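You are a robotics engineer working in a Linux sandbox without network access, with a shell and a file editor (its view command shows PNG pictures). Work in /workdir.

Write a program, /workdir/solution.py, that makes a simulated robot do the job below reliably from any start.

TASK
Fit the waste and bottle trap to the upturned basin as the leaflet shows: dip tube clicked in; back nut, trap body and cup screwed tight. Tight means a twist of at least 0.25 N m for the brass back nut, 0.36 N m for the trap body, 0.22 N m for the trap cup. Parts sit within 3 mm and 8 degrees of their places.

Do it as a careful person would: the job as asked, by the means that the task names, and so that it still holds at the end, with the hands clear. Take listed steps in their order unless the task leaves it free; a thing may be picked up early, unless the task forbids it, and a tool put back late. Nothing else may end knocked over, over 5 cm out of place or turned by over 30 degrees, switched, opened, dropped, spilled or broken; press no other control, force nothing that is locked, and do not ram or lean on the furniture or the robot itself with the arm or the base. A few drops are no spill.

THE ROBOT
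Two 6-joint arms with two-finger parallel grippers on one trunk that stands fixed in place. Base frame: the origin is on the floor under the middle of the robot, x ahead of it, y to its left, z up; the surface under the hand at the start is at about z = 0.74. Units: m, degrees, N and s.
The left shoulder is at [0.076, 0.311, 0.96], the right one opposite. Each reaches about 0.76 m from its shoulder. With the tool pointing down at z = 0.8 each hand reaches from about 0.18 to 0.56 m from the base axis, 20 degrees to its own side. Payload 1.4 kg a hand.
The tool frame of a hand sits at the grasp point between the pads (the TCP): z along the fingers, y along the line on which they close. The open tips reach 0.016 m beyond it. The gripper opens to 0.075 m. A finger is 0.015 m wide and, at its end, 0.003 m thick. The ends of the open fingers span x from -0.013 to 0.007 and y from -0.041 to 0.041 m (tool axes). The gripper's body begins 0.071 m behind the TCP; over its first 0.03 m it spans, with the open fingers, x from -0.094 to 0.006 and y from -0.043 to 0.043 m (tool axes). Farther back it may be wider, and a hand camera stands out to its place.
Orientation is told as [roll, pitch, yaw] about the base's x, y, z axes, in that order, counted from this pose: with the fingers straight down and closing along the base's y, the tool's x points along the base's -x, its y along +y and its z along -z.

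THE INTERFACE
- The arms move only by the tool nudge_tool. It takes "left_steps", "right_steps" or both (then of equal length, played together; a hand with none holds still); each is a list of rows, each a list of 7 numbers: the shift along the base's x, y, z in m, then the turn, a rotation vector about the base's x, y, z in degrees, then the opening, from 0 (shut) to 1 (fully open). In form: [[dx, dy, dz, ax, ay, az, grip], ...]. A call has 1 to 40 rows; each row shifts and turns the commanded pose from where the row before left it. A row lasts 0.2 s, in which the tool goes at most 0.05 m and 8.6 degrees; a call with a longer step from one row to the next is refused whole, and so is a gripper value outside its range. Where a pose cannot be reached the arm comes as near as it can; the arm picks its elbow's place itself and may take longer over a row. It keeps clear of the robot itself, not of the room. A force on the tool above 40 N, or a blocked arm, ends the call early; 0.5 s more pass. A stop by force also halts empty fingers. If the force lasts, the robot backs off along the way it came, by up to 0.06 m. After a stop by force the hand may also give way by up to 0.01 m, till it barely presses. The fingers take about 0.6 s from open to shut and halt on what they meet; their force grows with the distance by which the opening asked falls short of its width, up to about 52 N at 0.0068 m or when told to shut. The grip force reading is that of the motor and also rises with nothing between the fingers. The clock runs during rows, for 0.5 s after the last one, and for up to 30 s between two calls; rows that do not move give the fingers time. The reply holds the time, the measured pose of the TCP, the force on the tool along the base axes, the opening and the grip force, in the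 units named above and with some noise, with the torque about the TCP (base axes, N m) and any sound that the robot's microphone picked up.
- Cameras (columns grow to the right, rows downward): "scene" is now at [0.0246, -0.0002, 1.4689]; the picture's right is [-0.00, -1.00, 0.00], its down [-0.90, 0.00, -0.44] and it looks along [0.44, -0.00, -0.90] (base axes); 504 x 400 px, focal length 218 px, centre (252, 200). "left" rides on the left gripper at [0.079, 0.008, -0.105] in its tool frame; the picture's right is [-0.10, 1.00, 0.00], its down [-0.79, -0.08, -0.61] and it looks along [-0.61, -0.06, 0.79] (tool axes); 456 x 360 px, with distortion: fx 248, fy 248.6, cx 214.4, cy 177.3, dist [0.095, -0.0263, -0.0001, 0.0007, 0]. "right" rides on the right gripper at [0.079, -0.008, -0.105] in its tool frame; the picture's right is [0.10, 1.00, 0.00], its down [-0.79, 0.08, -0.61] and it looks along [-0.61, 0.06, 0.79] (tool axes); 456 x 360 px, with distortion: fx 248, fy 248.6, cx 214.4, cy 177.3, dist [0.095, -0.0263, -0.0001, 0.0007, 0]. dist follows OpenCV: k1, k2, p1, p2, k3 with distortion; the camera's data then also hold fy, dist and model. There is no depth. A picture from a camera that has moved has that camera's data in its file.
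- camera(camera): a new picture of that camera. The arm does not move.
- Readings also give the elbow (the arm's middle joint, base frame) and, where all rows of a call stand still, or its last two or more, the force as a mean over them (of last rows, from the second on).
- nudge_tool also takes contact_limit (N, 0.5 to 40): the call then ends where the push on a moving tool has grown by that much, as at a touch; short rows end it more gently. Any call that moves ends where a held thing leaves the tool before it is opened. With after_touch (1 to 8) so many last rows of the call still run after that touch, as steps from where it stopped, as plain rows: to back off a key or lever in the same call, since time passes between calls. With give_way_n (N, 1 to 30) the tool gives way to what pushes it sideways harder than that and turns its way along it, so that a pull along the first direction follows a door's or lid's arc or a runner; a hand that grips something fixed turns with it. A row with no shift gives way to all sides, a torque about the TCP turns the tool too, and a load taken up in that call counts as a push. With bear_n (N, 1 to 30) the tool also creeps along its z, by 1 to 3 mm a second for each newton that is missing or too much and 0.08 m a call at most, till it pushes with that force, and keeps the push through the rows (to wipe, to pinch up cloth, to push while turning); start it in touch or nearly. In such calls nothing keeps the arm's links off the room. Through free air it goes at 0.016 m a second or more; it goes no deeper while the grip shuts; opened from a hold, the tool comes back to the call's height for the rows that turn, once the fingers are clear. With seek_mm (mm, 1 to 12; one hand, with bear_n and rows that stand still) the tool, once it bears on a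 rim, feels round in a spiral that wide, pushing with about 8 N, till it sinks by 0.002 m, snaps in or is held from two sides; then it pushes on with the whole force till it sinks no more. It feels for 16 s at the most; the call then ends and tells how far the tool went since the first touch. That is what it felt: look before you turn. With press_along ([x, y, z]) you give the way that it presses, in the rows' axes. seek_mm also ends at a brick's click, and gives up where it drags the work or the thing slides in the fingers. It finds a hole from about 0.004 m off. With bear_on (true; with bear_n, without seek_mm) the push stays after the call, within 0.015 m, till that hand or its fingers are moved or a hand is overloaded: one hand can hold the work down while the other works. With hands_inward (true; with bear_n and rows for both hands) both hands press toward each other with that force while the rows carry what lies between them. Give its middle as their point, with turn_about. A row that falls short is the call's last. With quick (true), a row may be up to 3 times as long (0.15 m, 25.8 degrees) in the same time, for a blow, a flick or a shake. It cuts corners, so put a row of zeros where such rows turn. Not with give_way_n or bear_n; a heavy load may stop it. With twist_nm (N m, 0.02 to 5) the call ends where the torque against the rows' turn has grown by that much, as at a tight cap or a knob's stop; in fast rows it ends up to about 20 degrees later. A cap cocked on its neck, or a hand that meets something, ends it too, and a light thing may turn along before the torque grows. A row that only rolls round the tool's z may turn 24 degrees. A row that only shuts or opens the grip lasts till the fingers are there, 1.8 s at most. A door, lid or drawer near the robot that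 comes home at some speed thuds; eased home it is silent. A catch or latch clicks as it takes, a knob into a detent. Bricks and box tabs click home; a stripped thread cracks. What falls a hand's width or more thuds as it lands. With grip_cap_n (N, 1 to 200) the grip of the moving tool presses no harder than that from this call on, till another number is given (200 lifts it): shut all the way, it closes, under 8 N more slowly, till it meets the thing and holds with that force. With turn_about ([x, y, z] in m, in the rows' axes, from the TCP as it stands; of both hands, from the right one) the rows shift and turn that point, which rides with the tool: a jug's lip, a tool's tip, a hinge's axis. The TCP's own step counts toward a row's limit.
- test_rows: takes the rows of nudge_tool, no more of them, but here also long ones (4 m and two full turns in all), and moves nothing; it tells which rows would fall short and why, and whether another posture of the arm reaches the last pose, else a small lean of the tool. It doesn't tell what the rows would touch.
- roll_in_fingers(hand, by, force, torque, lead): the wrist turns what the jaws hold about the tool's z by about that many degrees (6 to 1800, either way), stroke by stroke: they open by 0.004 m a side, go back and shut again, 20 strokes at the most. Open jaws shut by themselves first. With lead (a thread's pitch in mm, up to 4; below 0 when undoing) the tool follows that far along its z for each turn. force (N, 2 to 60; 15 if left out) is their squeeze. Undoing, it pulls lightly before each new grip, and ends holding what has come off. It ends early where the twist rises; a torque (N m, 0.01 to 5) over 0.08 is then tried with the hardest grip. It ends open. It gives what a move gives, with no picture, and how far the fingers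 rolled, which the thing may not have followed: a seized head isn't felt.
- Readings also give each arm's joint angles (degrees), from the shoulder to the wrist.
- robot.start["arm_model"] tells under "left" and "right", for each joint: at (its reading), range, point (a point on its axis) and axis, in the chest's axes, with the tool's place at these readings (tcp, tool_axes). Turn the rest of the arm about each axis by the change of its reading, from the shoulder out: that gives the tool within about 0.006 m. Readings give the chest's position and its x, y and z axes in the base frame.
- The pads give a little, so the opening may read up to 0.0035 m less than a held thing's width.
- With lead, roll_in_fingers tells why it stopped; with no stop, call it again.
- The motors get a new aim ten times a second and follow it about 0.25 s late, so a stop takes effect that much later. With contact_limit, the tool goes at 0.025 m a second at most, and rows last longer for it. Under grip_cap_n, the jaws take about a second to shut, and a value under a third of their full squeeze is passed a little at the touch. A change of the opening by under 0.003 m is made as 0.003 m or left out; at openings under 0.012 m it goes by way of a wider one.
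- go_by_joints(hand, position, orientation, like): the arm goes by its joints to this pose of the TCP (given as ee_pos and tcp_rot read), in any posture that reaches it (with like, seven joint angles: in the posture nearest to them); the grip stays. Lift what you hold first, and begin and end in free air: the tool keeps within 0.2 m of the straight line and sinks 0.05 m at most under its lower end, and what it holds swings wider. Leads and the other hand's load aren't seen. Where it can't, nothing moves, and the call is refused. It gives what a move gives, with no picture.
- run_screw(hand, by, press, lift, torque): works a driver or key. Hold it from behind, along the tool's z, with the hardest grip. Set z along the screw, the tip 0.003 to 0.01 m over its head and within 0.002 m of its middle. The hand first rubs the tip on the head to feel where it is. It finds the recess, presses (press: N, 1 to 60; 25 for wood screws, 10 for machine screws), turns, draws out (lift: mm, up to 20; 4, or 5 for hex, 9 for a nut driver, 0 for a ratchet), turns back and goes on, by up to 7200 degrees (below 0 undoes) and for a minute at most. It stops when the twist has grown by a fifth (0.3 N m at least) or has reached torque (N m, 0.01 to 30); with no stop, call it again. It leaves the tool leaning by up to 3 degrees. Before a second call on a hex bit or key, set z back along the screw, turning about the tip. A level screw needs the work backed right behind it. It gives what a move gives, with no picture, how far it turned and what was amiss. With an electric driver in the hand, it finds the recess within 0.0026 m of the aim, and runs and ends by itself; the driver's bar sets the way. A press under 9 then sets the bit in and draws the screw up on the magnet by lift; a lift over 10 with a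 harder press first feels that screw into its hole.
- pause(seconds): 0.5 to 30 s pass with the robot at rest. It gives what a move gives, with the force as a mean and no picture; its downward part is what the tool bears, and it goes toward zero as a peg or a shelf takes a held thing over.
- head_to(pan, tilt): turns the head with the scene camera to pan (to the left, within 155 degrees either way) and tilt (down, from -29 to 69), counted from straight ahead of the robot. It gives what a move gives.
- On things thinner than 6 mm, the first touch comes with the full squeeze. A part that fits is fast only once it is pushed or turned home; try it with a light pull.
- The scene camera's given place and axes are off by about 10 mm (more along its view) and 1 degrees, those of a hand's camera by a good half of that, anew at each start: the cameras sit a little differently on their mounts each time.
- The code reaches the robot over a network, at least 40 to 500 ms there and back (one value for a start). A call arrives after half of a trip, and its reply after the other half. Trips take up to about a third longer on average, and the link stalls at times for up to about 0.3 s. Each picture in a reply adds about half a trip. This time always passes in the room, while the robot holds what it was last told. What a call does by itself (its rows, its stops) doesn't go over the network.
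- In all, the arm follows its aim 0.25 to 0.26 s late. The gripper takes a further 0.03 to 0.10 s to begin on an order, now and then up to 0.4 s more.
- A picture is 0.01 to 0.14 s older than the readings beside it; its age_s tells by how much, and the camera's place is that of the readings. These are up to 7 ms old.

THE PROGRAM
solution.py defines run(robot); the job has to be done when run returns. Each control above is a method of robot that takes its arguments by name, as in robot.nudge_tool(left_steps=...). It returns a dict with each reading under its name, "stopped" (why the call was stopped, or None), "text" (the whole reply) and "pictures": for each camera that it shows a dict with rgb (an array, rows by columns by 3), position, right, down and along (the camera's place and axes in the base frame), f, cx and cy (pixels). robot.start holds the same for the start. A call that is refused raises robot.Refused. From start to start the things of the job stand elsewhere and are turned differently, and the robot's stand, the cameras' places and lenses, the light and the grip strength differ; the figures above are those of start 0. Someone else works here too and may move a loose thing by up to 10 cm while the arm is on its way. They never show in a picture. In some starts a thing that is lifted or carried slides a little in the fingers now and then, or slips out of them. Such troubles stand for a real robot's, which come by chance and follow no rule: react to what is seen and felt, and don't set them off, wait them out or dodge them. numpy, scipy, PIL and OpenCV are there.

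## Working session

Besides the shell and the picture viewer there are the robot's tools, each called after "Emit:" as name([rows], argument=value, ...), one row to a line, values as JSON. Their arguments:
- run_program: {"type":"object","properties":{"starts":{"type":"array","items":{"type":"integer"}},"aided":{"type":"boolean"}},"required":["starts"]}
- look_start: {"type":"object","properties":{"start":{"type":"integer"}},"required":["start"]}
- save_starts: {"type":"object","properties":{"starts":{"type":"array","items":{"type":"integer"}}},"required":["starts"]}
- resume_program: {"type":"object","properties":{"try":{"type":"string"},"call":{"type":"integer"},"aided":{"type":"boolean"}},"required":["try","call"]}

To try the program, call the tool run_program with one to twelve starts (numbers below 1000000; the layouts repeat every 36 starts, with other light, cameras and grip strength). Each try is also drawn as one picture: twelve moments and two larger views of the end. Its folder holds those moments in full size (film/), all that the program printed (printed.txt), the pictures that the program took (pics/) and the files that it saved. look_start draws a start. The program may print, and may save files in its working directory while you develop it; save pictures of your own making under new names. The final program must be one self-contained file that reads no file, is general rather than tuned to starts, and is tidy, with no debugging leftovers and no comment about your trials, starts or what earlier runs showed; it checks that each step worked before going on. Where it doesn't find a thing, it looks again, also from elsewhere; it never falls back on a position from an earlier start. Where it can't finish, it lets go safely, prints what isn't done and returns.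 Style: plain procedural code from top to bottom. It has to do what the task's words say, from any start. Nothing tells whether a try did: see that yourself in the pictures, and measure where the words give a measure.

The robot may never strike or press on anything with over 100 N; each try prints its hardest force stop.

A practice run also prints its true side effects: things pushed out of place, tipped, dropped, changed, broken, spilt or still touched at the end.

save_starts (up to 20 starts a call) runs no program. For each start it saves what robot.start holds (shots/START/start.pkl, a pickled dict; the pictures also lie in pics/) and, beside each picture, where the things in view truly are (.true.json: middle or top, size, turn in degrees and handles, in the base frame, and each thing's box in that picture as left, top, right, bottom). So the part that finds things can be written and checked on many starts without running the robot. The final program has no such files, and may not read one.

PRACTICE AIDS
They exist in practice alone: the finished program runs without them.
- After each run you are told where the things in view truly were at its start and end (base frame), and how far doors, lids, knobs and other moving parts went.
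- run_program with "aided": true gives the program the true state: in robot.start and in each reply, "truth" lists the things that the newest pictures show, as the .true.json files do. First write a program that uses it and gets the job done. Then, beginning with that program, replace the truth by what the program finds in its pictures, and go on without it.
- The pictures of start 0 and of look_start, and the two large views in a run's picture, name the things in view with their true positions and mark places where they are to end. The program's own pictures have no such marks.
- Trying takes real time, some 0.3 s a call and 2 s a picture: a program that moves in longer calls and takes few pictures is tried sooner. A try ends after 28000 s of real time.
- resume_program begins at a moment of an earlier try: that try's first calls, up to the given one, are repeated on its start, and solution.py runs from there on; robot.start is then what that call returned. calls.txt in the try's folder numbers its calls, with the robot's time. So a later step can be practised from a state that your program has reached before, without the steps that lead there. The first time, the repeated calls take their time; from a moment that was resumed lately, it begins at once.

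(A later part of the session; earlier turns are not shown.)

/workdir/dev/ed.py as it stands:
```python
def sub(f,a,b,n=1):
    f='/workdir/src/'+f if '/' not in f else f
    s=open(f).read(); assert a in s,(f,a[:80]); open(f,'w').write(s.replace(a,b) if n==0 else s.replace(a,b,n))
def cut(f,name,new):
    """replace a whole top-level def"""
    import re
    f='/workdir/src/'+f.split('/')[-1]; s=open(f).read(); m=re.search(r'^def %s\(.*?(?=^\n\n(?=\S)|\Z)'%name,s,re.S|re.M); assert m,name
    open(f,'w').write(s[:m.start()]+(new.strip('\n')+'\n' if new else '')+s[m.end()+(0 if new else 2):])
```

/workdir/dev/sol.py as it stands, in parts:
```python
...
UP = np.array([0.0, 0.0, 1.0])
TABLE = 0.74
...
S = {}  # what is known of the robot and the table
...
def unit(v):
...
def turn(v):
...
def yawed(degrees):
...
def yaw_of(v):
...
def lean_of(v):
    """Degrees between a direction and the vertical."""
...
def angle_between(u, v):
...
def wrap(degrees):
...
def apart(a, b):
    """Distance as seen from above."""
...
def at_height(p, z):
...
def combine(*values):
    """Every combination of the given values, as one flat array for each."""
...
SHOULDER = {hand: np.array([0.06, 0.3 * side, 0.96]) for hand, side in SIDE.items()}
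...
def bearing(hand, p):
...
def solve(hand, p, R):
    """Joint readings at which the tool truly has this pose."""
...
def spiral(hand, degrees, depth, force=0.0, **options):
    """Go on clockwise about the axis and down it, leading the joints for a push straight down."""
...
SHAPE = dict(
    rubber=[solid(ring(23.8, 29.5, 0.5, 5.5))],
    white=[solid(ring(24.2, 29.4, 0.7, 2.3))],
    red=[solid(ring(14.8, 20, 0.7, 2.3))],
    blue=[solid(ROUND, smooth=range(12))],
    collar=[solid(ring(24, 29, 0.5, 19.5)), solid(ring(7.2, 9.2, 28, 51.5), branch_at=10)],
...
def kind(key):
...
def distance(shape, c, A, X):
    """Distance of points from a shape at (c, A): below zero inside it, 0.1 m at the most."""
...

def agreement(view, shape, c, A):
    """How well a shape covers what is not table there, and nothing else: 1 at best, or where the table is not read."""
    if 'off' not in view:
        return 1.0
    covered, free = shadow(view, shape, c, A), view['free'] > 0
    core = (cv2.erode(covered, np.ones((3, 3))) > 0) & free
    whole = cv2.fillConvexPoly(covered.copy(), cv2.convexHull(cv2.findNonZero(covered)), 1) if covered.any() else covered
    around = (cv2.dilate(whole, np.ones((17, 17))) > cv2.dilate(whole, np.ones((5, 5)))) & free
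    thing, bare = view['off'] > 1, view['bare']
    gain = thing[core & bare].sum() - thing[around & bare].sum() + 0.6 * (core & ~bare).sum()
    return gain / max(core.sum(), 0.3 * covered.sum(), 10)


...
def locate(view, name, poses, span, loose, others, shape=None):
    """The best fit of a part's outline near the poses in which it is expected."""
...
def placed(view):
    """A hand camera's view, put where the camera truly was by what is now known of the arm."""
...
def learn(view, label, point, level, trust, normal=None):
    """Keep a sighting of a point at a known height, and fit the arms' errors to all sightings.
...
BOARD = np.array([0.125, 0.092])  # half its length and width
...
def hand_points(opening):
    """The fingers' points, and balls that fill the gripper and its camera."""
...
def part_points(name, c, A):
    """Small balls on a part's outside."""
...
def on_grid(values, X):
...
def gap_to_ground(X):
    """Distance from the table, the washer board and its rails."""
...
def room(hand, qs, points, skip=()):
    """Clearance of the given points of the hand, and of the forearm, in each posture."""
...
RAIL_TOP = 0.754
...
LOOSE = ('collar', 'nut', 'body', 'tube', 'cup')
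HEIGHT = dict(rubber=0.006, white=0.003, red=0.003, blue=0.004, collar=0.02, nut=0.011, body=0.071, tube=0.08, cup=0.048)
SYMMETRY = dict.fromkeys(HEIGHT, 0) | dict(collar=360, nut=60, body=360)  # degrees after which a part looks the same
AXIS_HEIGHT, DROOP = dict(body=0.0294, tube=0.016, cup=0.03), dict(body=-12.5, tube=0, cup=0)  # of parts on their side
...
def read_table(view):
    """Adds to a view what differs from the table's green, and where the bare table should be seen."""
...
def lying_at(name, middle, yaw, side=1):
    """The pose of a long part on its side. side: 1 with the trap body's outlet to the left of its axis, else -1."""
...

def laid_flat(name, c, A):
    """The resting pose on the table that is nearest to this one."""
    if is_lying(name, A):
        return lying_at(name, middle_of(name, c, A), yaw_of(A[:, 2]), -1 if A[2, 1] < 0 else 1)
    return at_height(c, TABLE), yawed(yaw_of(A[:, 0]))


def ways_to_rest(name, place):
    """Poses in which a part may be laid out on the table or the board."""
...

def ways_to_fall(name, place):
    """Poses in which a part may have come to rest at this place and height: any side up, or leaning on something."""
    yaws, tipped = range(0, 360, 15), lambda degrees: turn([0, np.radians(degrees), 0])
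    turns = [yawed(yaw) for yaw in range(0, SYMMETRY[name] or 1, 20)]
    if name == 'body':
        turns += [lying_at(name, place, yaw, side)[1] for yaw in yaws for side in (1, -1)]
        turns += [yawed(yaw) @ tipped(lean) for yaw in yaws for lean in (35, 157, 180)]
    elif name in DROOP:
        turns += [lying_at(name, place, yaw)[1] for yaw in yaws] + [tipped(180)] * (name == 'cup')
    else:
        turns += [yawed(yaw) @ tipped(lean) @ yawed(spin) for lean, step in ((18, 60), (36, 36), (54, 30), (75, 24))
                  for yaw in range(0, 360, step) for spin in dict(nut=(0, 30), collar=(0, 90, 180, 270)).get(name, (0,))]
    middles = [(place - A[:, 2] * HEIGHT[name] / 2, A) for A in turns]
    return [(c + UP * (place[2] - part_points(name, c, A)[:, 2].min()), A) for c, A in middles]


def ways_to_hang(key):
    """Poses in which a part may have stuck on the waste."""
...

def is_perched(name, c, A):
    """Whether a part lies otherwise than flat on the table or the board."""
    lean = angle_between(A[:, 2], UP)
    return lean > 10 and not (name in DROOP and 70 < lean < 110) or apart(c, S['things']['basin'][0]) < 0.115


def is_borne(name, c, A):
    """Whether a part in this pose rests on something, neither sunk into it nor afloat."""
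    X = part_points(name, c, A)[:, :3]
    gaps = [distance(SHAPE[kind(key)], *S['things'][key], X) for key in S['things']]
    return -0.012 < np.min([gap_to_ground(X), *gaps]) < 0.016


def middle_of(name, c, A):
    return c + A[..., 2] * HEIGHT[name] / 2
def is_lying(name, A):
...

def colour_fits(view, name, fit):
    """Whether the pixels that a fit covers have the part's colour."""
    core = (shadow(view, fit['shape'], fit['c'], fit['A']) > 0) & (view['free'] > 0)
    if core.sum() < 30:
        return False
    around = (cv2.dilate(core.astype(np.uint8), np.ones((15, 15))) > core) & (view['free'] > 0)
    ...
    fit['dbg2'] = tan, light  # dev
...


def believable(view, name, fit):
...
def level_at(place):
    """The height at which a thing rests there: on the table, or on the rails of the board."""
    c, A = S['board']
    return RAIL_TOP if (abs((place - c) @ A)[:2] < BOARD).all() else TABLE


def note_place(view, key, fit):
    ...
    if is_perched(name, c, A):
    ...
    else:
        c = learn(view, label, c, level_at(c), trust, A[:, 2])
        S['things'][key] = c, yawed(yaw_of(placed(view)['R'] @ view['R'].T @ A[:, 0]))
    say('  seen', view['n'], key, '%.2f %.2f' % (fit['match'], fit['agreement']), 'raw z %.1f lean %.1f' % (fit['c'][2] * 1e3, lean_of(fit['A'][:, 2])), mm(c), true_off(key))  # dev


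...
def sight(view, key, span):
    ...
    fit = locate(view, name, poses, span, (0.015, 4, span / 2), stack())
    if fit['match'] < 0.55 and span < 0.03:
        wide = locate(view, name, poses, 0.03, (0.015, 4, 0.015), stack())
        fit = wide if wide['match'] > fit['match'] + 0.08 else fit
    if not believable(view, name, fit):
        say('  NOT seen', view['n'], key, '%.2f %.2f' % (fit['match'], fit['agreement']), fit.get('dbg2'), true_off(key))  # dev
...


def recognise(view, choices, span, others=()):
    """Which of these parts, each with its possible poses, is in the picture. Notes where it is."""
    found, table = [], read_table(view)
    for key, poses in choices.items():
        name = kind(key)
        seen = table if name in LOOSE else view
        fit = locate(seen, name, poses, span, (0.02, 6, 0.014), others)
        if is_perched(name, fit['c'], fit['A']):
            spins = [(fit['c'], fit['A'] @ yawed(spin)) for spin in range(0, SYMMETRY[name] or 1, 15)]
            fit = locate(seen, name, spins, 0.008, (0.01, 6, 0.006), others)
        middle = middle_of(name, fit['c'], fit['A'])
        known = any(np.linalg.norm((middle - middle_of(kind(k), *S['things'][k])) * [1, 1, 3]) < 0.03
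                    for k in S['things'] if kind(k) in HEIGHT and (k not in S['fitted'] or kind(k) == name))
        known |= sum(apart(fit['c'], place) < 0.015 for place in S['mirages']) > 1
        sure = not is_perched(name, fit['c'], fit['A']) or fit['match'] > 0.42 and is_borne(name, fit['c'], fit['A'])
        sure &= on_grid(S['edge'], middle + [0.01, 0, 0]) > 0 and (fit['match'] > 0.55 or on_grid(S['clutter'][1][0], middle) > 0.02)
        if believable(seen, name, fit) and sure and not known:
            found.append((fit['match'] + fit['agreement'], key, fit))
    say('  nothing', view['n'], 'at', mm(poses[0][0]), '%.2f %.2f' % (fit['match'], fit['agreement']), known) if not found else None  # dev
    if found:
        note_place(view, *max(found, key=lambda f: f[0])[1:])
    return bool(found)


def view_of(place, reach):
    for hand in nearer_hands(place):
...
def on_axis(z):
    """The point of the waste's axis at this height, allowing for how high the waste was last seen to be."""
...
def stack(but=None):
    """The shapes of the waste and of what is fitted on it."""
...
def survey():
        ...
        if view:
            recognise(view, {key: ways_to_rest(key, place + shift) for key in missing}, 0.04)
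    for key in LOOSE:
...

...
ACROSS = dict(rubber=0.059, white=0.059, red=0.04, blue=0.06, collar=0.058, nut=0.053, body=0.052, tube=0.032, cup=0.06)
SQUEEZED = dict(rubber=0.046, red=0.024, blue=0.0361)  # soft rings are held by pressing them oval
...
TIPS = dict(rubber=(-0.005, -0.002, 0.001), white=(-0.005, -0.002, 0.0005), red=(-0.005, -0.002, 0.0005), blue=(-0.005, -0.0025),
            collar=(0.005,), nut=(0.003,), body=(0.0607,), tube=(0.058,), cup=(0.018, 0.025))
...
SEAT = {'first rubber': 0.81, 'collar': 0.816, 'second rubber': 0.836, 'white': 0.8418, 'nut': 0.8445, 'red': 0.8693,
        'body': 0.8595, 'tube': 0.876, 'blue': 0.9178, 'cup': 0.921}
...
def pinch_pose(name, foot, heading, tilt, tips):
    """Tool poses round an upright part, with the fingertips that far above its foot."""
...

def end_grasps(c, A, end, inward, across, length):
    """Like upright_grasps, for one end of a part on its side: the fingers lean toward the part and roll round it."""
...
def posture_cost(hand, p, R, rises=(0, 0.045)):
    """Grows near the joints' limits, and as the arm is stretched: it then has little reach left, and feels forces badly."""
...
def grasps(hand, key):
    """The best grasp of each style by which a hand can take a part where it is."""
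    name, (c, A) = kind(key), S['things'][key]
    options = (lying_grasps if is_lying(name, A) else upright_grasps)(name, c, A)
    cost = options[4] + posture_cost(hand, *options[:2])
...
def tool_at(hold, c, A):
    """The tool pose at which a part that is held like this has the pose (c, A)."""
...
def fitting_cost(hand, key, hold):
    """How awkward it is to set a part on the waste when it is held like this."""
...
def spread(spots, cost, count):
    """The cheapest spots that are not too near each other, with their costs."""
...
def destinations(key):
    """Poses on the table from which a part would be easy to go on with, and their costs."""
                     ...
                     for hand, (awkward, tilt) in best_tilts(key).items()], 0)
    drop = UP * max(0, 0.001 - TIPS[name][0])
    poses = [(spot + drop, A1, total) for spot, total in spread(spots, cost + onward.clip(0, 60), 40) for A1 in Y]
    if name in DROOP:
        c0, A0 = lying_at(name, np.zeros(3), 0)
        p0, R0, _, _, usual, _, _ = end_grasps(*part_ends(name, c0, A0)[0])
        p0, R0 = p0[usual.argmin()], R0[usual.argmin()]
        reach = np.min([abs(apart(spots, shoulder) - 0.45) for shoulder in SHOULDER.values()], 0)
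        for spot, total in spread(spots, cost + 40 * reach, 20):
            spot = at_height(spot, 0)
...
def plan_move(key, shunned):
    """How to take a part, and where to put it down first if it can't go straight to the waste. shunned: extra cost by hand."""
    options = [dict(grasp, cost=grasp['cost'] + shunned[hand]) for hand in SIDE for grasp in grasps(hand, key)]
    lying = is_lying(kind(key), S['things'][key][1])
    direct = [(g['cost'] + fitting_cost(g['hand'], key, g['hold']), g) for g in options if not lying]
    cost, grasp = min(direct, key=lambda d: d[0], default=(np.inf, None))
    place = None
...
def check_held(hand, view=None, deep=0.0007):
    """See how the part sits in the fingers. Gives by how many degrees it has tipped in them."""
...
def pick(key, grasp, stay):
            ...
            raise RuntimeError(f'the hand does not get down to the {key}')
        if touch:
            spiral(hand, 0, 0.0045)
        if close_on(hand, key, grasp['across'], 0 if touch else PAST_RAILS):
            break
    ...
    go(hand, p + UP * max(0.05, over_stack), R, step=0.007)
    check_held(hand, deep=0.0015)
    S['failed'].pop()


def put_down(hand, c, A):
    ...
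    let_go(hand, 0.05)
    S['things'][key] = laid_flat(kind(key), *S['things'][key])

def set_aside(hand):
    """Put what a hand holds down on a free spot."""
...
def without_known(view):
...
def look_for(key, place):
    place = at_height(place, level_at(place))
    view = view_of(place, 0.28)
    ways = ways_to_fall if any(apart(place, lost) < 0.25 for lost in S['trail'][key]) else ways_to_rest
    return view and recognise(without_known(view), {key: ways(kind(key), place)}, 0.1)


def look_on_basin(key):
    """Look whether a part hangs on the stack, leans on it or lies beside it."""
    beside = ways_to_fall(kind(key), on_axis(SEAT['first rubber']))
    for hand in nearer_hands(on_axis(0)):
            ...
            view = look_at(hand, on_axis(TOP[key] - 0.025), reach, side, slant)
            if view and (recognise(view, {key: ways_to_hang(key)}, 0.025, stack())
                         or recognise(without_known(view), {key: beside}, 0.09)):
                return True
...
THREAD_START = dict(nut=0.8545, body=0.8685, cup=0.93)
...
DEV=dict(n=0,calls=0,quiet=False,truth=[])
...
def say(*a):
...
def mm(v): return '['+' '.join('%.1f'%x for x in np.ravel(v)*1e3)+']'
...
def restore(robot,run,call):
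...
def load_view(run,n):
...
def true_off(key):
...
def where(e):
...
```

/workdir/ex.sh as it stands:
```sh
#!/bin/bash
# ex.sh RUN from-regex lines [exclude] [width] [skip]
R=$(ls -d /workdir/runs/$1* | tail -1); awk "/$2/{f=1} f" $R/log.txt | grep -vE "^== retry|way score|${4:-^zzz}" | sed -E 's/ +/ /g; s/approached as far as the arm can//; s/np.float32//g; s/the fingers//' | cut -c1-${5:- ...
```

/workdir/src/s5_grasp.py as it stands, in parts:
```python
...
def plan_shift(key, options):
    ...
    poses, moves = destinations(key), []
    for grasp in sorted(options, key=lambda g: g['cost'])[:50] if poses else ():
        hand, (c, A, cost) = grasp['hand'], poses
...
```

View /workdir/dev/z.png

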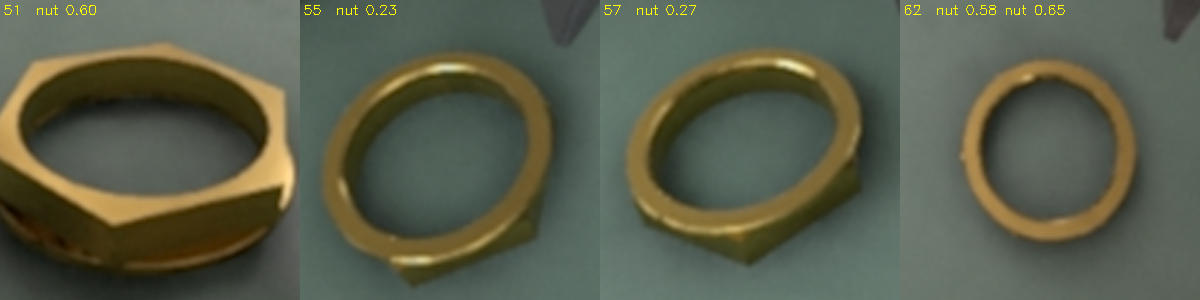

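```bash
cd /workdir; cp -r src src_bak14; python3 - <<'E'
import sys; sys.path.insert(0,'dev')
from ed import *
cut('s4_find.py','ways_to_fall','''def overturned(name, c, A):
    """A part's pose when it is upside down in the same place."""
    return c + A[:, 2] * HEIGHT[name], A * [1, -1, -1]


def ways_to_fall(name, place):
    """Groups of poses in which a part may have come to rest at this place and height: any side up, or leaning."""
    yaws, tipped = range(0, 360, 15), lambda degrees: turn([0, np.radians(degrees), 0])
    groups = [[yawed(yaw) for yaw in range(0, SYMMETRY[name] or 1, 20)]]
    if name in THREAD_START:
        groups.append([A @ tipped(180) for A in groups[0]])
    if name in DROOP:
        groups.append([lying_at(name, place, yaw, side)[1] for yaw in yaws for side in (1, -1)[:1 + (name == 'body')]])
    if name == 'body':
        groups.append([yawed(yaw) @ tipped(lean) for yaw in yaws for lean in (35, 157)])
    elif name not in DROOP:
        spins = dict(nut=(0, 30), collar=(0, 90, 180, 270)).get(name, (0,))
        groups.append([yawed(yaw) @ tipped(lean) @ yawed(spin) for lean, step in ((18, 60), (36, 36), (54, 30), (75, 24))
                       for yaw in range(0, 360, step) for spin in spins])
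    middles = [[(place - A[:, 2] * HEIGHT[name] / 2, A) for A in group] for group in groups]
    return [[(c + UP * (place[2] - part_points(name, c, A)[:, 2].min()), A) for c, A in group] for group in middles]
''')
cut('s4_find.py','is_perched','''def is_leaning(name, A):
    return 10 < lean_of(A[:, 2]) < (70 if name in DROOP else 91)


def is_perched(name, c, A):
    """Whether a part lies otherwise than flat on the table or the board."""
    return is_leaning(name, A) or apart(c, S['things']['basin'][0]) < 0.115
''')
cut('s4_find.py','is_borne','''def is_borne(name, c, A):
    """Whether a part in this pose rests on something, neither sunk into it nor afloat. A leaning ring needs a prop."""
    X, lean = part_points(name, c, A)[:, :3], lean_of(A[:, 2])
    gaps = np.min([distance(SHAPE[kind(key)], *S['things'][key], X) for key in S['things']], 0)
    propped = (gaps[X[:, 2] > X[:, 2].mean()].min() < 0.016 or lean < 30 and level_at(X).max() > TABLE
               or name in LOOSE and (lean > 65 or name in DROOP))
    return -0.012 < min(gaps.min(), gap_to_ground(X).min()) < 0.016 and (propped or not is_leaning(name, A))
''')
sub('s4_find.py',"    return RAIL_TOP if (abs((place - c) @ A)[:2] < BOARD).all() else TABLE","    return np.where((abs((place - c) @ A)[..., :2] < BOARD).all(-1), RAIL_TOP, TABLE)")
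sub('s4_find.py','''        c = learn(view, label, c, level_at(c), trust, A[:, 2])
        S['things'][key] = c, yawed(yaw_of(placed(view)['R'] @ view['R'].T @ A[:, 0]))
''','''        up = np.sign(A[2, 2])
        c = learn(view, label, c, level_at(c) + HEIGHT[name] * (up < 0), trust, A[:, 2])
        S['things'][key] = c, yawed(yaw_of(placed(view)['R'] @ view['R'].T @ A[:, 0])) * [1, up, up]
''')
sub('s4_find.py','''    if fit['match'] < 0.55 and span < 0.03:
        wide = locate(view, name, poses, 0.03, (0.015, 4, 0.015), stack())
        fit = wide if wide['match'] > fit['match'] + 0.08 else fit
''','''    doubts = [poses] * (span < 0.03) + [[overturned(name, *pose) for pose in poses]] * (name == 'nut')
    for others in doubts if fit['match'] < 0.55 else ():
        wide = locate(view, name, others, 0.03, (0.015, 4, 0.015), stack())
        fit = wide if wide['match'] > fit['match'] + 0.08 else fit
''')
cut('s4_find.py','recognise','''def recognise(view, choices, span, others=()):
    """Which of these parts, each with a group of possible poses, is in the picture. Notes where it is."""
    found, table = [], read_table(view)
    for key, poses in choices:
        name = kind(key)
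        seen = table if name in LOOSE else view
        fit = locate(seen, name, poses, span, (0.02, 6, 0.014), others)
        if is_perched(name, fit['c'], fit['A']):
            spins = [(fit['c'], fit['A'] @ yawed(spin)) for spin in range(0, SYMMETRY[name] or 1, 15)]
            fit = locate(seen, name, spins, 0.008, (0.01, 6, 0.006), others)
        c, A, match = fit['c'], fit['A'], fit['match']
        middle, leaning = middle_of(name, c, A), is_leaning(name, A)
        known = any(np.linalg.norm((middle - middle_of(kind(k), *S['things'][k])) * [1, 1, 3]) < 0.03
                    for k in S['things'] if kind(k) in HEIGHT and (k not in S['fitted'] or kind(k) == name))
        known |= (leaning or match < 0.6) and sum(apart(c, place) < 0.015 for place in S['mirages']) > 1
        sure = not is_perched(name, c, A) or match > 0.42 and is_borne(name, c, A)
        sure &= on_grid(S['edge'], middle + [0.01, 0, 0]) > 0 and (match > 0.55 or on_grid(S['clutter'][1][0], middle) > 0.02)
        say('    group %.2f %.2f' % (match, fit['agreement']), mm(c), 'lean %.0f' % angle_between(A[:, 2], UP), sure, known) if DEV['quiet'] == 'print' else None  # dev
        if believable(seen, name, fit) and sure and not known:
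            found.append((match + fit['agreement'] - 0.12 * leaning, key, fit))
    say('  nothing', view['n'], 'at', mm(poses[0][0]), '%.2f %.2f' % (fit['match'], fit['agreement']), known) if not found else None  # dev
    if found:
        note_place(view, *max(found, key=lambda f: f[0])[1:])
    return bool(found)
''')
sub('s4_find.py',"{key: ways_to_rest(key, place + shift) for key in missing}","[(key, ways_to_rest(key, place + shift)) for key in missing]")
sub('s6_handle.py','''    view = view_of(place, 0.28)
    ways = ways_to_fall if any(apart(place, lost) < 0.25 for lost in S['trail'][key]) else ways_to_rest
    return view and recognise(without_known(view), {key: ways(kind(key), place)}, 0.1)
''','''    view, fallen = view_of(place, 0.28), any(apart(place, lost) < 0.25 for lost in S['trail'][key])
    groups = ways_to_fall(kind(key), place) if fallen else [ways_to_rest(kind(key), place)]
    return view and recognise(without_known(view), [(key, poses) for poses in groups], 0.1)
''')
sub('s6_handle.py',"    beside = ways_to_fall(kind(key), on_axis(SEAT['first rubber']))","    beside = [(key, poses) for poses in ways_to_fall(kind(key), on_axis(SEAT['first rubber']))]")
sub('s6_handle.py',"recognise(view, {key: ways_to_hang(key)}, 0.025, stack())","recognise(view, [(key, ways_to_hang(key))], 0.025, stack())")
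sub('s6_handle.py',"recognise(without_known(view), {key: beside}, 0.09)","recognise(without_known(view), beside, 0.09)")
# grasps
sub('s5_grasp.py','''def end_grasps(''','''def overturned_grasps(name, c, A):
    """Like upright_grasps, for a part that is upside down. They close along its x, so that it can be laid on its side."""
    c, A = overturned(name, c, A)
    heading, tilt = combine(dict(nut=range(30, 360, 60), body=(90, 270)).get(name, range(0, 360, 10)), [-40, -35, -30, 35, 40, 45, 50, 53])
    p, R = pinch_pose(name, np.zeros(3), heading, tilt, TIPS[name][0])
    turned = A @ yawed((heading - 90 * np.sign(tilt)) * (name != 'body')) * [1, -1, -1]
    return (c + p @ A.T, A @ R, np.full(len(p), ACROSS[name] + 0.006 * (name == 'nut')), tilt + 1000 * heading * (name == 'body'),
            0 * tilt, np.tile(c + A[:, 2] * HEIGHT[name], (len(p), 1)), turned)


def end_grasps(''')
sub('s5_grasp.py',"    options = (lying_grasps if is_lying(name, A) else upright_grasps)(name, c, A)","    options = (lying_grasps if is_lying(name, A) else overturned_grasps if is_overturned(name, A) else upright_grasps)(name, c, A)")
sub('s4_find.py','''def colour_fits(''','''def is_overturned(name, A):
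    return name in THREAD_START and A[2, 2] < -0.3


def colour_fits(''')
sub('s5_grasp.py','''    lying = is_lying(kind(key), S['things'][key][1])
    direct = [(g['cost'] + fitting_cost(g['hand'], key, g['hold']), g) for g in options if not lying]
''','''    fallen = is_lying(kind(key), S['things'][key][1]) or is_overturned(kind(key), S['things'][key][1])
    direct = [(g['cost'] + fitting_cost(g['hand'], key, g['hold']), g) for g in options if not fallen]
''')
sub('s5_grasp.py','''    if name in DROOP:
        c0, A0 = lying_at''','''    if name == 'nut':  # let go steeply on its edge, it falls on its flange
        poses += [(spot + UP * (0.028 + fall), A1 @ turn([np.radians(lean), 0, 0]), total + 1000 * fall + lean / 2)
                  for spot, total in spread(spots, cost + onward.clip(0, 60) / 2, 20) for A1 in Y
                  for fall in (0.012, 0.022, 0.032) for lean in (60, 66)]
    if name in DROOP:
        c0, A0 = lying_at''')
# pick
sub('s6_handle.py','''        if touch:
            spiral(hand, 0, 0.0045)
''','''        if touch:
            spiral(hand, 0, 0.0045 + 0.0015 * min(3, len(S['failed']) - 1 + (p[2] > RAIL_TOP + 0.03)))
''')
sub('s6_handle.py','''    check_held(hand, deep=0.0015)
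    S['failed'].pop()
''','''    tipped = check_held(hand, deep=0.0015)
    if name in SQUEEZED and (tipped > 9 or S['held'][hand][1][0] > 0.008):
        set_aside(hand)
        raise RuntimeError(f'the {key} was held too loosely')
    S['failed'].pop()
''')
E
grep -n "^THREAD_START" src/*.py; ./mk.sh; cd dev; cat > e7.py <<'E'
from sol import *
import sys,time,glob,sol
R,key=sys.argv[1:3]; key=key.replace('_',' ')
call=max(int(f.split('_')[-1][:-4]) for f in glob.glob('/workdir/runs/%s*/state_*.pkl'%R))
for a in sys.argv[3:]:
    restore(None,R,call); DEV['quiet']='print'
    n=int(a.rstrip('b')); v=load_view(R,n); S.update(mirages=[],sightings=[],visit=0,touched=0,surveyed=True); S['things'].pop(key,None); t=time.time()
    def note_place(view,key,fit):
        S['things'][key]=fit['c'],fit['A']; print('FOUND',n,'%.2f %.2f %d'%(fit['match'],fit['agreement'],fit['seen']),mm(fit['c']),'lean %.0f'%angle_between(fit['A'][:,2],UP),true_off(key))
    sol.note_place=note_place
    if a.endswith('b'): recognise(v,[(key,ways_to_hang(key))],0.025,stack()) or recognise(without_known(v),[(key,g) for g in ways_to_fall(kind(key),on_axis(0.81))],0.09)
    else:
        d=v['axes'][2]; p,Rr=v['p'],v['R']; g=Rr@unit(np.array([-0.37,0,0.93])); place=v['eye']+g*(0.74-v['eye'][2])/g[2]
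        recognise(without_known(v),[(key,g) for g in ways_to_fall(kind(key),at_height(place,level_at(place)))],0.1)
E
python3 e7.py 084_start22 nut 54 56 58 62; python3 e7.py 084_start0 blue 134 142; python3 e7.py 084_start34 second_rubber 35 43;  python3 e7.py 082_start27 cup 144
```

```text
src/s7_fit.py:3:THREAD_START = dict(nut=0.8545, body=0.8685, cup=0.93)
    group 0.33 0.67 [340.0 -179.5 752.8] lean 7 True False
    group 0.33 0.71 [340.1 -179.2 749.5] lean 177 True False
    group 0.50 0.92 [336.0 -181.4 751.7] lean 21 False False
FOUND 54 0.33 0.71 142 [340.1 -179.2 749.5] lean 177 {off -2 3 -1 y95/-160}
    group 0.59 1.00 [332.7 -180.7 757.8] lean 1 True False
    group 0.49 1.00 [332.8 -180.0 753.5] lean 178 True False
    group 0.60 1.00 [332.6 -180.8 757.3] lean 11 False False
FOUND 56 0.59 1.00 243 [332.7 -180.7 757.8] lean 1 {off -9 1 18 y95/39}
    group 0.56 1.00 [332.4 -180.8 758.3] lean 1 True False
    group 0.50 1.00 [334.0 -180.8 752.3] lean 177 True False
    group 0.60 1.00 [332.4 -180.7 756.7] lean 11 False False
FOUND 58 0.56 1.00 240 [332.4 -180.8 758.3] lean 1 {off -10 1 19 y95/40}
    group 0.59 1.00 [332.9 -180.5 754.8] lean 2 True False
    group 0.54 1.00 [334.4 -180.5 749.2] lean 178 True False
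    group 0.61 1.00 [332.8 -180.4 753.0] lean 12 False False
FOUND 62 0.59 1.00 248 [332.9 -180.5 754.8] lean 2 {off -9 1 15 y95/0}
    group 0.94 1.00 [430.8 419.6 753.2] lean 1 True False
    group 0.90 1.00 [430.7 419.5 753.8] lean 4 True False
FOUND 134 0.94 1.00 117 [430.8 419.6 753.2] lean 1 {off -12 7 -1 y-87/0}
    group 0.96 1.00 [434.2 417.0 751.4] lean 1 True False
    group 0.95 1.00 [433.8 416.8 751.7] lean 37 False False
FOUND 142 0.96 1.00 117 [434.2 417.0 751.4] lean 1 {off -13 7 -3 y-79/0}
    group 0.61 1.00 [451.7 377.4 752.5] lean 1 True False
    group 0.75 1.00 [400.5 386.2 743.9] lean 86 False False
FOUND 35 0.61 1.00 145 [451.7 377.4 752.5] lean 1 {off -0 -1 -1 y-113/0}
    group 0.44 1.00 [436.3 376.0 768.9] lean 10 True False
    group 0.70 1.00 [343.0 265.1 761.4] lean 76 False False
FOUND 43 0.44 1.00 134 [436.3 376.0 768.9] lean 10 {off -16 -2 15 y-113/0}
    group 0.21 0.63 [739.0 -258.3 756.1] lean 3 True False
    group 0.25 0.62 [730.1 -258.8 803.2] lean 177 True False
    group 0.39 0.76 [743.7 -231.3 785.8] lean 88 True False
FOUND 144 0.39 0.76 75 [743.7 -231.3 785.8] lean 88 {off -46 8 22 y-172/-93}
```

```bash
cd /workdir/dev; cat > g8.py <<'E'
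from sol import *
import sol
ims=[]
for R,call,n in (('084_start22',144,55),('084_start22',144,57),('084_start22',144,62),('084_start22',144,51)):
    restore(None,R,call); DEV['quiet']='print'
    v=read_table(load_view(R,n)); c=np.array([0.333,-0.181,TABLE]) if n>52 else S['things']['nut'][0]; o=[]
    for flip in (0,1):
        poses=[(c,yawed(y)) for y in (0,15,30,45)]
        if flip: poses=[overturned('nut',*p) for p in poses]
        f=locate(v,'nut',poses,0.03,(0.015,4,0.015),stack()); o.append('%.2f %.2f %s'%(f['match'],f['agreement'],mm(f['c'])))
        px,w=f['dbg']; im=cv2.resize(v['rgb'][:,:,::-1],None,fx=3,fy=3,interpolation=cv2.INTER_CUBIC)
        for p,u in zip(px,w): cv2.circle(im,tuple(np.round(((p+0.5)*3-0.5)*8).astype(int)),7,(0,255,0) if u>0.25 else (0,0,255),-1,cv2.LINE_AA,3)
        x,y=(px.mean(0)*3).astype(int); im=cv2.copyMakeBorder(im,150,150,150,150,0)[y:y+300,x:x+300]
        if flip: ims.append(im[::-1,::-1])
    print(n,o)
cv2.imwrite('z1.png',np.hstack(ims))
E
python3 g8.py; cd ..; python3 dev/show.py 082_start27 2 1 0 144 145; python3 -c "
import cv2,numpy as np
a,b=cv2.imread('dev/z1.png'),cv2.imread('dev/z.png'); b=cv2.copyMakeBorder(b,0,0,0,a.shape[1]-b.shape[1],0)
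cv2.imwrite('dev/z.png',np.vstack([a,b]))"
```

```text
55 ['0.49 0.77 [334.7 -180.6 743.1]', '0.55 0.99 [335.7 -182.8 751.8]']
57 ['0.43 0.77 [339.0 -186.6 736.4]', '0.56 0.99 [336.0 -182.2 751.9]']
62 ['0.61 1.00 [332.8 -180.6 754.7]', '0.51 1.00 [333.0 -180.0 753.1]']
51 ['0.60 0.98 [249.4 -302.0 740.3]', '0.33 0.93 [249.2 -303.2 752.0]']
```

View /workdir/dev/z.png

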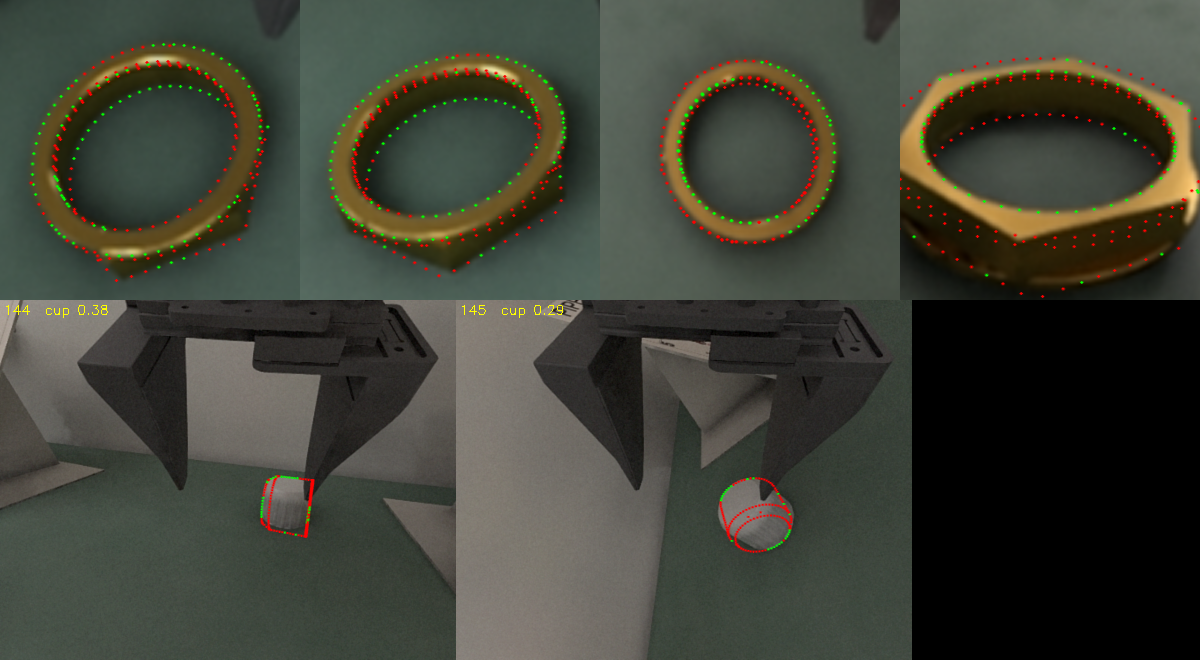

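```bash
cd /workdir; python3 - <<'E'
import sys; sys.path.insert(0,'dev')
from ed import *
sub('s4_find.py','''    doubts = [poses] * (span < 0.03) + [[overturned(name, *pose) for pose in poses]] * (name == 'nut')
    for others in doubts if fit['match'] < 0.55 else ():
        wide = locate(view, name, others, 0.03, (0.015, 4, 0.015), stack())
        fit = wide if wide['match'] > fit['match'] + 0.08 else fit
''','''    doubts = [poses] * (span < 0.03 and fit['match'] < 0.55)
    if name in THREAD_START and S['trail'][key] and not is_lying(name, A) and min(fit['match'], fit['agreement'] - 0.35) < 0.55:
        doubts.append([overturned(name, c1, A1 @ yawed(spin)) for c1, A1 in poses for spin in (0, 30)[:1 + (name == 'nut')]])
    for others in doubts:
        wide = locate(view, name, others, 0.03, (0.015, 4, 0.015), stack())
        fit = wide if wide['match'] + wide['agreement'] > fit['match'] + fit['agreement'] + 0.08 else fit
''')
E
./mk.sh; cd dev; cat > g4.py <<'E'
from sol import *
for R,call in (('084_start22',144),('084_start4',246),('084_start2',175)):
  for key in ('nut','cup','body'):
    restore(None,R,call); DEV['quiet']='print'; S['failed']=[]
    c=S['things'][key][0]; c=at_height(middle_of(key,*S['things'][key]),TABLE)
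    S['things'][key]=overturned(key,c,yawed(20))
    t=time.time(); g,pl=plan_move(key,dict(left=0,right=0))
    if pl:
        p,R1=tool_at(g['hold'],*pl); print('     release z %.0f lean %.0f tool tilt %.0f room'%(pl[0][2]*1e3,angle_between(pl[1][:,2],UP),lean_of(R1[:,2])*np.sign(-R1[2,0])),np.round(room(g['hand'],solve(g['hand'],p,R1),hand_points(.075),[key]),3),'%.1fs'%(time.time()-t))
    else: print(R,key,'NONE',c)
E
python3 g4.py
```

```text
084_start22 nut NONE [ 0.2487 -0.3024  0.74  ]
 plan cup right cost 28/0 tilt 45 hd -1 -> [312.0 -100.8] lying
     release z 770 lean 90 tool tilt -45 room [0.052 0.013] 0.1s
084_start22 body NONE [ 0.5576 -0.061   0.74  ]
084_start4 nut NONE [ 0.2486 -0.3382  0.74  ]
 plan cup right cost 27/0 tilt -35 hd 2 -> [317.0 63.0] lying
     release z 770 lean 90 tool tilt 55 room [0.05  0.016] 0.2s
084_start4 body NONE [ 0.506  -0.4144  0.74  ]
 plan nut right cost 85/2 tilt 53 hd 13 -> [440.0 -440.0] up
     release z 780 lean 66 tool tilt -61 room [ 0.041 -0.006] 0.3s
 plan cup right cost 33/0 tilt 45 hd 0 -> [406.2 -243.2] lying
     release z 770 lean 90 tool tilt -45 room [0.026 0.013] 0.2s
084_start2 body NONE [ 0.5237 -0.2527  0.74  ]
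```

```bash
cd /workdir; python3 - <<'E'
import sys; sys.path.insert(0,'dev')
from ed import *
sub('s5_grasp.py','''        poses += [(spot + UP * (0.028 + fall), A1 @ turn([np.radians(lean), 0, 0]), total + 1000 * fall + lean / 2)
                  for spot, total in spread(spots, cost + onward.clip(0, 60) / 2, 20) for A1 in Y
                  for fall in (0.012, 0.022, 0.032) for lean in (60, 66)]
''','''        poses += [(spot + UP * 0.054, A1 @ turn([np.radians(66), 0, 0]), total + 25)
                  for spot, total in spread(spots, cost + onward.clip(0, 60) / 2, 20) for A1 in Y]
    if is_overturned(name, A):
        poses += [(*overturned(name, spot, A1), total + 60) for spot, total in spread(spots, cost + 100 * reach, 10) for A1 in Y]
''')
sub('s5_grasp.py','''        reach = np.min([abs(apart(spots, shoulder) - 0.45) for shoulder in SHOULDER.values()], 0)
''','')
sub('s5_grasp.py','''    drop = UP * max(0, 0.001 - TIPS[name][0])
''','''    drop = UP * max(0, 0.001 - TIPS[name][0])
    reach = np.min([abs(apart(spots, shoulder) - 0.45) for shoulder in SHOULDER.values()], 0)
''')
sub('s5_grasp.py',"[-40, -35, -30, 35, 40, 45, 50, 53])","[*range(-40, 51, 5), 53])")
sub('s5_grasp.py',"(heading - 90 * np.sign(tilt))","(heading - np.copysign(90, tilt))")
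E
./mk.sh; cd dev; python3 g4.py; cat > g9.py <<'E'
from sol import *
restore(None,'084_start2',175); DEV['quiet']='print'; S['failed']=[]; key='body'
c=at_height(middle_of(key,*S['things'][key]),TABLE); S['things'][key]=overturned(key,c,yawed(20))
P=destinations(key); ly=np.array([is_lying(key,A) for A in P[1]])
for g in grasps('right',key):
    p,R=tool_at(g['hold'],P[0][ly],P[1][ly]); print('%.0f'%g['cost'],'%.2f %.0f'%(R[:,2,2].min(),(posture_cost('right',p,R)+P[2][ly]).min()),end='; ')
E
python3 g9.py
```

```text
 plan nut right cost 61/0 tilt -15 hd -9 -> [300.0 -80.0] up
     release z 751 lean 180 tool tilt -15 room [0.037 0.004] 0.4s
 plan cup right cost 28/0 tilt 45 hd -1 -> [312.0 -100.8] lying
     release z 770 lean 90 tool tilt -45 room [0.052 0.013] 0.2s
 plan body left cost 61/0 tilt 50 hd -34 -> [480.0 -140.0] up
     release z 811 lean 180 tool tilt 50 room [0.058 0.061] 0.1s
 plan nut right cost 62/1 tilt 0 hd -59 -> [300.0 80.0] up
     release z 751 lean 180 tool tilt 0 room [0.06  0.004] 0.4s
 plan cup right cost 27/0 tilt -35 hd 2 -> [317.0 63.0] lying
     release z 770 lean 90 tool tilt 55 room [0.05  0.016] 0.5s
 plan body right cost 61/1 tilt 15 hd -56 -> [500.0 -400.0] up
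     release z 811 lean 180 tool tilt 15 room [0.028 0.061] 0.4s
 plan nut right cost 32/2 tilt 53 hd 13 -> [440.0 -440.0] up
     release z 794 lean 66 tool tilt -61 room [0.043 0.008] 0.4s
 plan cup right cost 33/0 tilt 45 hd 0 -> [406.2 -243.2] lying
     release z 770 lean 90 tool tilt -45 room [0.026 0.013] 0.5s
 plan body right cost 62/1 tilt 5 hd -76 -> [500.0 -240.0] up
     release z 811 lean 180 tool tilt 5 room [0.058 0.061] 0.6s
2 0.63 inf; 1 0.56 inf; 1 0.49 inf; 1 0.41 inf; 1 0.33 inf; 1 0.25 inf; 1 0.17 inf; 1 0.09 inf; 1 0.00 inf; 1 -0.09 inf; 1 -0.17 46; 1 -0.25 43; 2 -0.33 41; 4 -0.41 38; 8 -0.49 32; 12 -0.33 36; 5 -0.25 36; 2 -0.17 36; 1 -0.09 38; 1 0.00 38; 1 0.09 42; 1 0.17 inf; 1 0.25 inf; 1 0.33 inf; 1 0.41 inf; 1 0.49 inf; 1 0.56 inf; 1 0.63 inf; 1 0.69 inf; 5 0.75 inf; 9 0.78 inf; 
```

```bash
cd /workdir; python3 - <<'E'
import sys; sys.path.insert(0,'dev')
from ed import *
sub('s5_grasp.py','''        poses += [(*overturned(name, spot, A1), total + 60) for spot, total in spread(spots, cost + 100 * reach, 10) for A1 in Y]
''','''        for shoulder in SHOULDER.values():  # from here it can be tipped toward the robot
            poses += [(*overturned(name, spot, A1), total + 50 + 30 * abs(A1[:, 0] @ unit(spot - shoulder)))
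                      for spot, total in spread(spots, cost + 100 * abs(apart(spots, shoulder) - 0.48), 6) for A1 in Y]
''')
sub('s5_grasp.py','''    reach = np.min([abs(apart(spots, shoulder) - 0.45) for shoulder in SHOULDER.values()], 0)
''','')
sub('s5_grasp.py','''        p0, R0 = p0[usual.argmin()], R0[usual.argmin()]
''','''        p0, R0 = p0[usual.argmin()], R0[usual.argmin()]
        reach = np.min([abs(apart(spots, shoulder) - 0.45) for shoulder in SHOULDER.values()], 0)
''')
sub('s6_handle.py',"    S['things'][key] = laid_flat(kind(key), *S['things'][key])","    S['things'][key] = laid_flat(kind(key), c, A)")
cut('s4_find.py','laid_flat','''def laid_flat(name, c, A):
    """The resting pose on the table that is nearest to this one."""
    if is_lying(name, A):
        return lying_at(name, middle_of(name, c, A), yaw_of(A[:, 2]), -1 if A[2, 1] < 0 else 1)
    flat = at_height(c, TABLE), yawed(yaw_of(A[:, 0]))
    return overturned(name, *flat) if is_overturned(name, A) else flat
''')
sub('s6_handle.py',"    S['things'][key] = laid_flat(kind(key), c, A)","    S['things'][key] = laid_flat(kind(key), *S['things'][key])")
E
./mk.sh; cd dev; cat > g4.py <<'E'
from sol import *
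import sol
for R,call in (('084_start22',144),('084_start4',246),('084_start2',175),('084_start33',145),('084_start21',151)):
  for key in ('nut','cup','body'):
    restore(None,R,call); DEV['quiet']=True; S['failed']=[]
    c=at_height(middle_of(key,*S['things'][key]),TABLE)
    S['things'][key]=overturned(key,c,yawed(20)); o=[]
    for k in range(5):
        L=[]; sol.say=lambda *a:L.extend(a)
        g,pl=plan_move(key,dict(left=0,right=0))
        if not g: o.append('NONE'); break
        o.append(L[2][0]+L[3].split()[1]+'@'+L[3].split()[3]+('>%d'%angle_between(pl[1][:,2],UP) if pl else ''))
        if not pl: break
        S['things'][key]=laid_flat(key,*pl)
    print(R[4:],key,*o)
E
python3 g4.py
```

```text
start22 nut r53/1@5>180 r34/3@53>65 l0/0@15
start22 cup r28/0@45>90 l4/1@50>0 l3/3@10
start22 body l52/0@50>180 r29/3@50>90 l4/1@41>0 l0/0@15
start4 nut r53/1@5>180 l35/2@53>65 r7/0@40
start4 cup r27/0@-35>90 l21/7@51>0 r13/0@50
start4 body r54/1@20>180 r53/0@20>180 r53/0@20>180 r53/0@20>180 r53/0@20>180
start2 nut r32/2@53>65 r1/0@25
start2 cup r33/0@45>90 r13/2@41>0 r6/0@40
start2 body r52/1@15>180 r51/0@15>180 r51/0@15>180 r51/0@15>180 r51/0@15>180
start33 nut r34/3@53>65 l0/0@15
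start33 cup r27/0@45>90 l12/5@41>0 l0/0@20
start33 body r28/0@53>90 l4/1@41>0 l0/0@15
start21 nut r34/3@53>65 l0/0@20
start21 cup r28/0@45>90 r6/1@-41>0 l4/0@35
start21 body NONE
```

```bash
cd /workdir; sed -i "s/key=lambda g: g\['cost'\])\[:50\] if poses/key=lambda g: g['cost'])[:80] if poses/" src/s5_grasp.py; ./mk.sh; cd dev; python3 g4.py | grep body;  cat >> g9.py <<'E'
print()
g,pl=plan_move(key,dict(left=0,right=0)); S['things'][key]=laid_flat(key,*pl); print(S['things'][key])
P=destinations(key); ly=np.array([is_lying(key,A) for A in P[1]])
for g in grasps('right',key):
    p,R=tool_at(g['hold'],P[0][ly],P[1][ly]); print('%.0f'%g['cost'],'%.2f %.0f'%(R[:,2,2].min(),(posture_cost('right',p,R)+P[2][ly]).min()),end='; ')
E
python3 g9.py | tail -6
```

```text
start22 body l52/0@50>180 r29/3@50>90 l4/1@41>0 l0/0@15
start4 body r54/1@20>180 r53/0@20>180 r53/0@20>180 r53/0@20>180 r53/0@20>180
start2 body r52/1@15>180 r51/0@15>180 r51/0@15>180 r51/0@15>180 r51/0@15>180
start33 body r28/0@53>90 l4/1@41>0 l0/0@15
start21 body NONE
2 0.63 inf; 1 0.56 inf; 1 0.49 inf; 1 0.41 inf; 1 0.33 inf; 1 0.25 inf; 1 0.17 inf; 1 0.09 inf; 1 0.00 inf; 1 -0.09 inf; 1 -0.17 46; 1 -0.25 43; 2 -0.33 41; 4 -0.41 38; 8 -0.49 32; 12 -0.33 36; 5 -0.25 36; 2 -0.17 36; 1 -0.09 38; 1 0.00 38; 1 0.09 42; 1 0.17 inf; 1 0.25 inf; 1 0.33 inf; 1 0.41 inf; 1 0.49 inf; 1 0.56 inf; 1 0.63 inf; 1 0.69 inf; 5 0.75 inf; 9 0.78 inf; 
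 plan body right cost 52/1 tilt 15 hd -76 -> [540.0 -280.0] up
(array([ 0.54 , -0.28 ,  0.811]), array([[ 0.,  1., -0.],
       [ 1., -0., -0.],
       [ 0., -0., -1.]]))
7 0.09 42; 0 0.17 inf; 0 0.25 inf; 0 0.33 inf; 0 0.41 inf; 0 0.49 inf; 0 0.56 inf; 0 0.63 inf; 0 0.69 inf; 0 0.75 inf; 0 0.78 inf; 
```

```bash
cd /workdir; python3 - <<'E'
import sys; sys.path.insert(0,'dev')
from ed import *
sub('s5_grasp.py',"total + 50 + 30 * abs(A1[:, 0] @ unit(spot - shoulder)))","total + 50 + angle_between(A1[:, 1], unit(spot - shoulder)) / 3 - 8)")
sub('s5_grasp.py',"total + 50 + angle_between(A1[:, 1], unit(spot - shoulder)) / 3 - 8)","total + 50 + abs(wrap(yaw_of(A1[:, 1]) - bearing(hand, spot))) / 3)")
sub('s5_grasp.py',"        for shoulder in SHOULDER.values():  # from here","        for hand, shoulder in SHOULDER.items():  # from here")
E
./mk.sh; cd dev; python3 g4.py | grep -E "body|nut"; cd ..; for r in 084_start21 084_start27 084_start31; do echo "-- $r"; ./ex.sh $r '== cup' 200 'waste|board|sight|twist|find again|viewpoint|stack|held|seen|plan' 105 | awk '/screwing/{exit} 1' | head -24; done
```

```text
start22 nut r53/1@5>180 r34/3@53>65 l0/0@15
start22 body l67/0@50>180 r27/0@50>90 l4/1@41>0 l0/0@15
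start4 nut r53/1@5>180 l35/2@53>65 r7/0@40
start4 body r57/1@15>180 l27/0@50>90 r11/1@32>0 r9/0@45
start2 nut r32/2@53>65 r1/0@25
start2 body r52/1@10>180 r30/0@50>90 r6/1@40>0 r4/0@35
start33 nut r34/3@53>65 l0/0@15
start33 body r28/0@53>90 l4/1@41>0 l0/0@15
start21 nut r34/3@53>65 l0/0@20
start21 body NONE
-- 084_start21
== cup call 670 t1739 11:32 cpu 81
 OFF [0.7 -4.9 -2.6] [ 0.2 -0.1 0.2 -0.1 -0.2 0.4]
 truly {2 11 954 t15 y-144}
 OFF [1.4 -2.8 -2.2] [ 0.3 0.2 0.8 0.1 -0.4 0.7]
 truly {2 11 954 t16 y-145}
 drawn [3.0 -3.0 0.0] hu -2.3 deg 65
 pulled up 3.5 of 11.0 [-2.9, -13.5, -4.6]
 TROUBLE the cup did not catch its thread
 seated blue 152 False 0.50 [-0.7 2.8 -6.1] lean 1.2 {0 0 920 t0 y-139} ((-0.30252934), (-0.23582697))
 seated blue 153 True 0.69 [-3.0 -1.5 1.2] lean 1.0 {0 0 920 t0 y-139} 
 truly {0 -8 957 t4 y-144}
 drawn [-1.1 0.6 0.0] hu 0.1 deg 65
 pulled up 7.2 of 11.4 [0.2, -1.0, -3.4]
 TROUBLE the cup did not catch its thread
 seated blue 158 True 0.76 [-0.6 -0.9 -1.3] lean 1.0 {-1 0 920 t0 y-139} 
 truly {1 -11 960 t2 y-145}
 truly {-4 -10 959 t2 y-145}
 drawn [-3.0 3.0 0.0] hu -1.2 deg 65
 pulled up 9.4 of 11.0 [-0.2, -0.8, -4.4]
 TROUBLE the cup did not catch its thread
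 seated blue 164 True 0.79 [-0.5 -0.9 -0.2] lean 0.4 {-1 0 920 t0 y-139} 
 truly {4 -2 959 t1 y-145}
 truly {-1 -2 957 t1 y-145}
 drawn [-1.1 2.2 0.0] hu 0.0 deg 65
-- 084_start27
== cup call 804 t2123 11:37 cpu 73
 truly {0 0 954 t0 y-126}
 drawn [-0.1 -3.0 0.0] hu -5.3 deg 65
 pulled up 9.5 of 11.0 [-5.3, -10.4, -3.8]
 TROUBLE the cup did not catch its thread
 seated blue 169 True 0.66 [-0.8 -2.5 1.2] lean 0.5 {-1 0 920 t0 y116} 
 truly {3 3 956 t3 y-128}
 drawn [2.6 0.9 0.0] hu 0.5 deg 65
 pulled up 9.4 of 12.1 [-3.2, -6.0, -1.6]
 TROUBLE the cup did not catch its thread
 seated blue 174 True 0.65 [-0.4 -1.8 0.3] lean 0.8 {-1 0 920 t0 y119} 
 truly {-1 0 955 t2 y-129}
 drawn [0.3 0.6 0.0] hu 3.7 deg 65
 pulled up 5.6 of 14.7 [-4.0, -5.4, -2.9]
 TROUBLE the cup did not catch its thread
 seated blue 179 True 0.69 [-1.0 -1.8 0.9] lean 0.4 {-1 0 920 t0 y120} 
 truly {0 0 955 t0 y-129}
 truly {4 0 957 t5 y-128}
 drawn [-0.0 -3.0 0.0] hu 3.5 deg 65
 pulled up 1.8 of 14.5 [-2.3, -3.7, -1.8]
-- 084_start31
== cup call 722 t2094 11:33 cpu 66
 truly {0 0 956 t2 y11}
 drawn [2.9 -3.0 0.0] hu 4.0 deg 60
 pulled up 8.3 of 14.7 [-3.8, -10.3, -3.4]
 TROUBLE the cup did not catch its thread
 seated blue 145 True 0.58 [0.5 -0.7 0.0] lean 1.7 {0 0 920 t0 y159} 
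 truly {0 0 954 t0 y11}
 drawn [3.0 -3.0 0.0] hu 2.9 deg 60
 pulled up 6.1 of 14.2 [-4.8, -9.0, -4.8]
 TROUBLE the cup did not catch its thread
 seated blue 150 True 0.61 [0.9 -1.3 0.3] lean 1.7 {-1 0 920 t0 y160} 
 truly {0 1 958 t2 y11}
 OFF [1.1 -2.1 0.0] [ 0.2 -0.4 0.5 -0.3 -0.3 0.5]
 drawn [3.0 -3.0 0.0] hu -1.0 deg 60
 pulled up 2.7 of 11.0 [-3.3, -12.4, -5.2]
 TROUBLE the cup did not catch its thread
 seated blue 155 False 0.37 [2.7 -8.9 -5.5] lean 0.9 {-1 0 920 t0 y163} ((-0.014346838), (-0.23725486))
 seated blue 156 False 0.16 [-1.0 -13.7 -0.3] lean 1.7 {-1 0 920 t0 y163} None
 seated blue 157 True 0.69 [-0.8 -0.7 0.7] lean 0.5 {-1 0 920 t0 y163} 
 truly {0 0 954 t0 y9}
 drawn [-2.2 -3.0 0.0] hu 3.0 deg 65
 pulled up 2.0 of 13.8 [-6.2, -9.7, -6.8]
```

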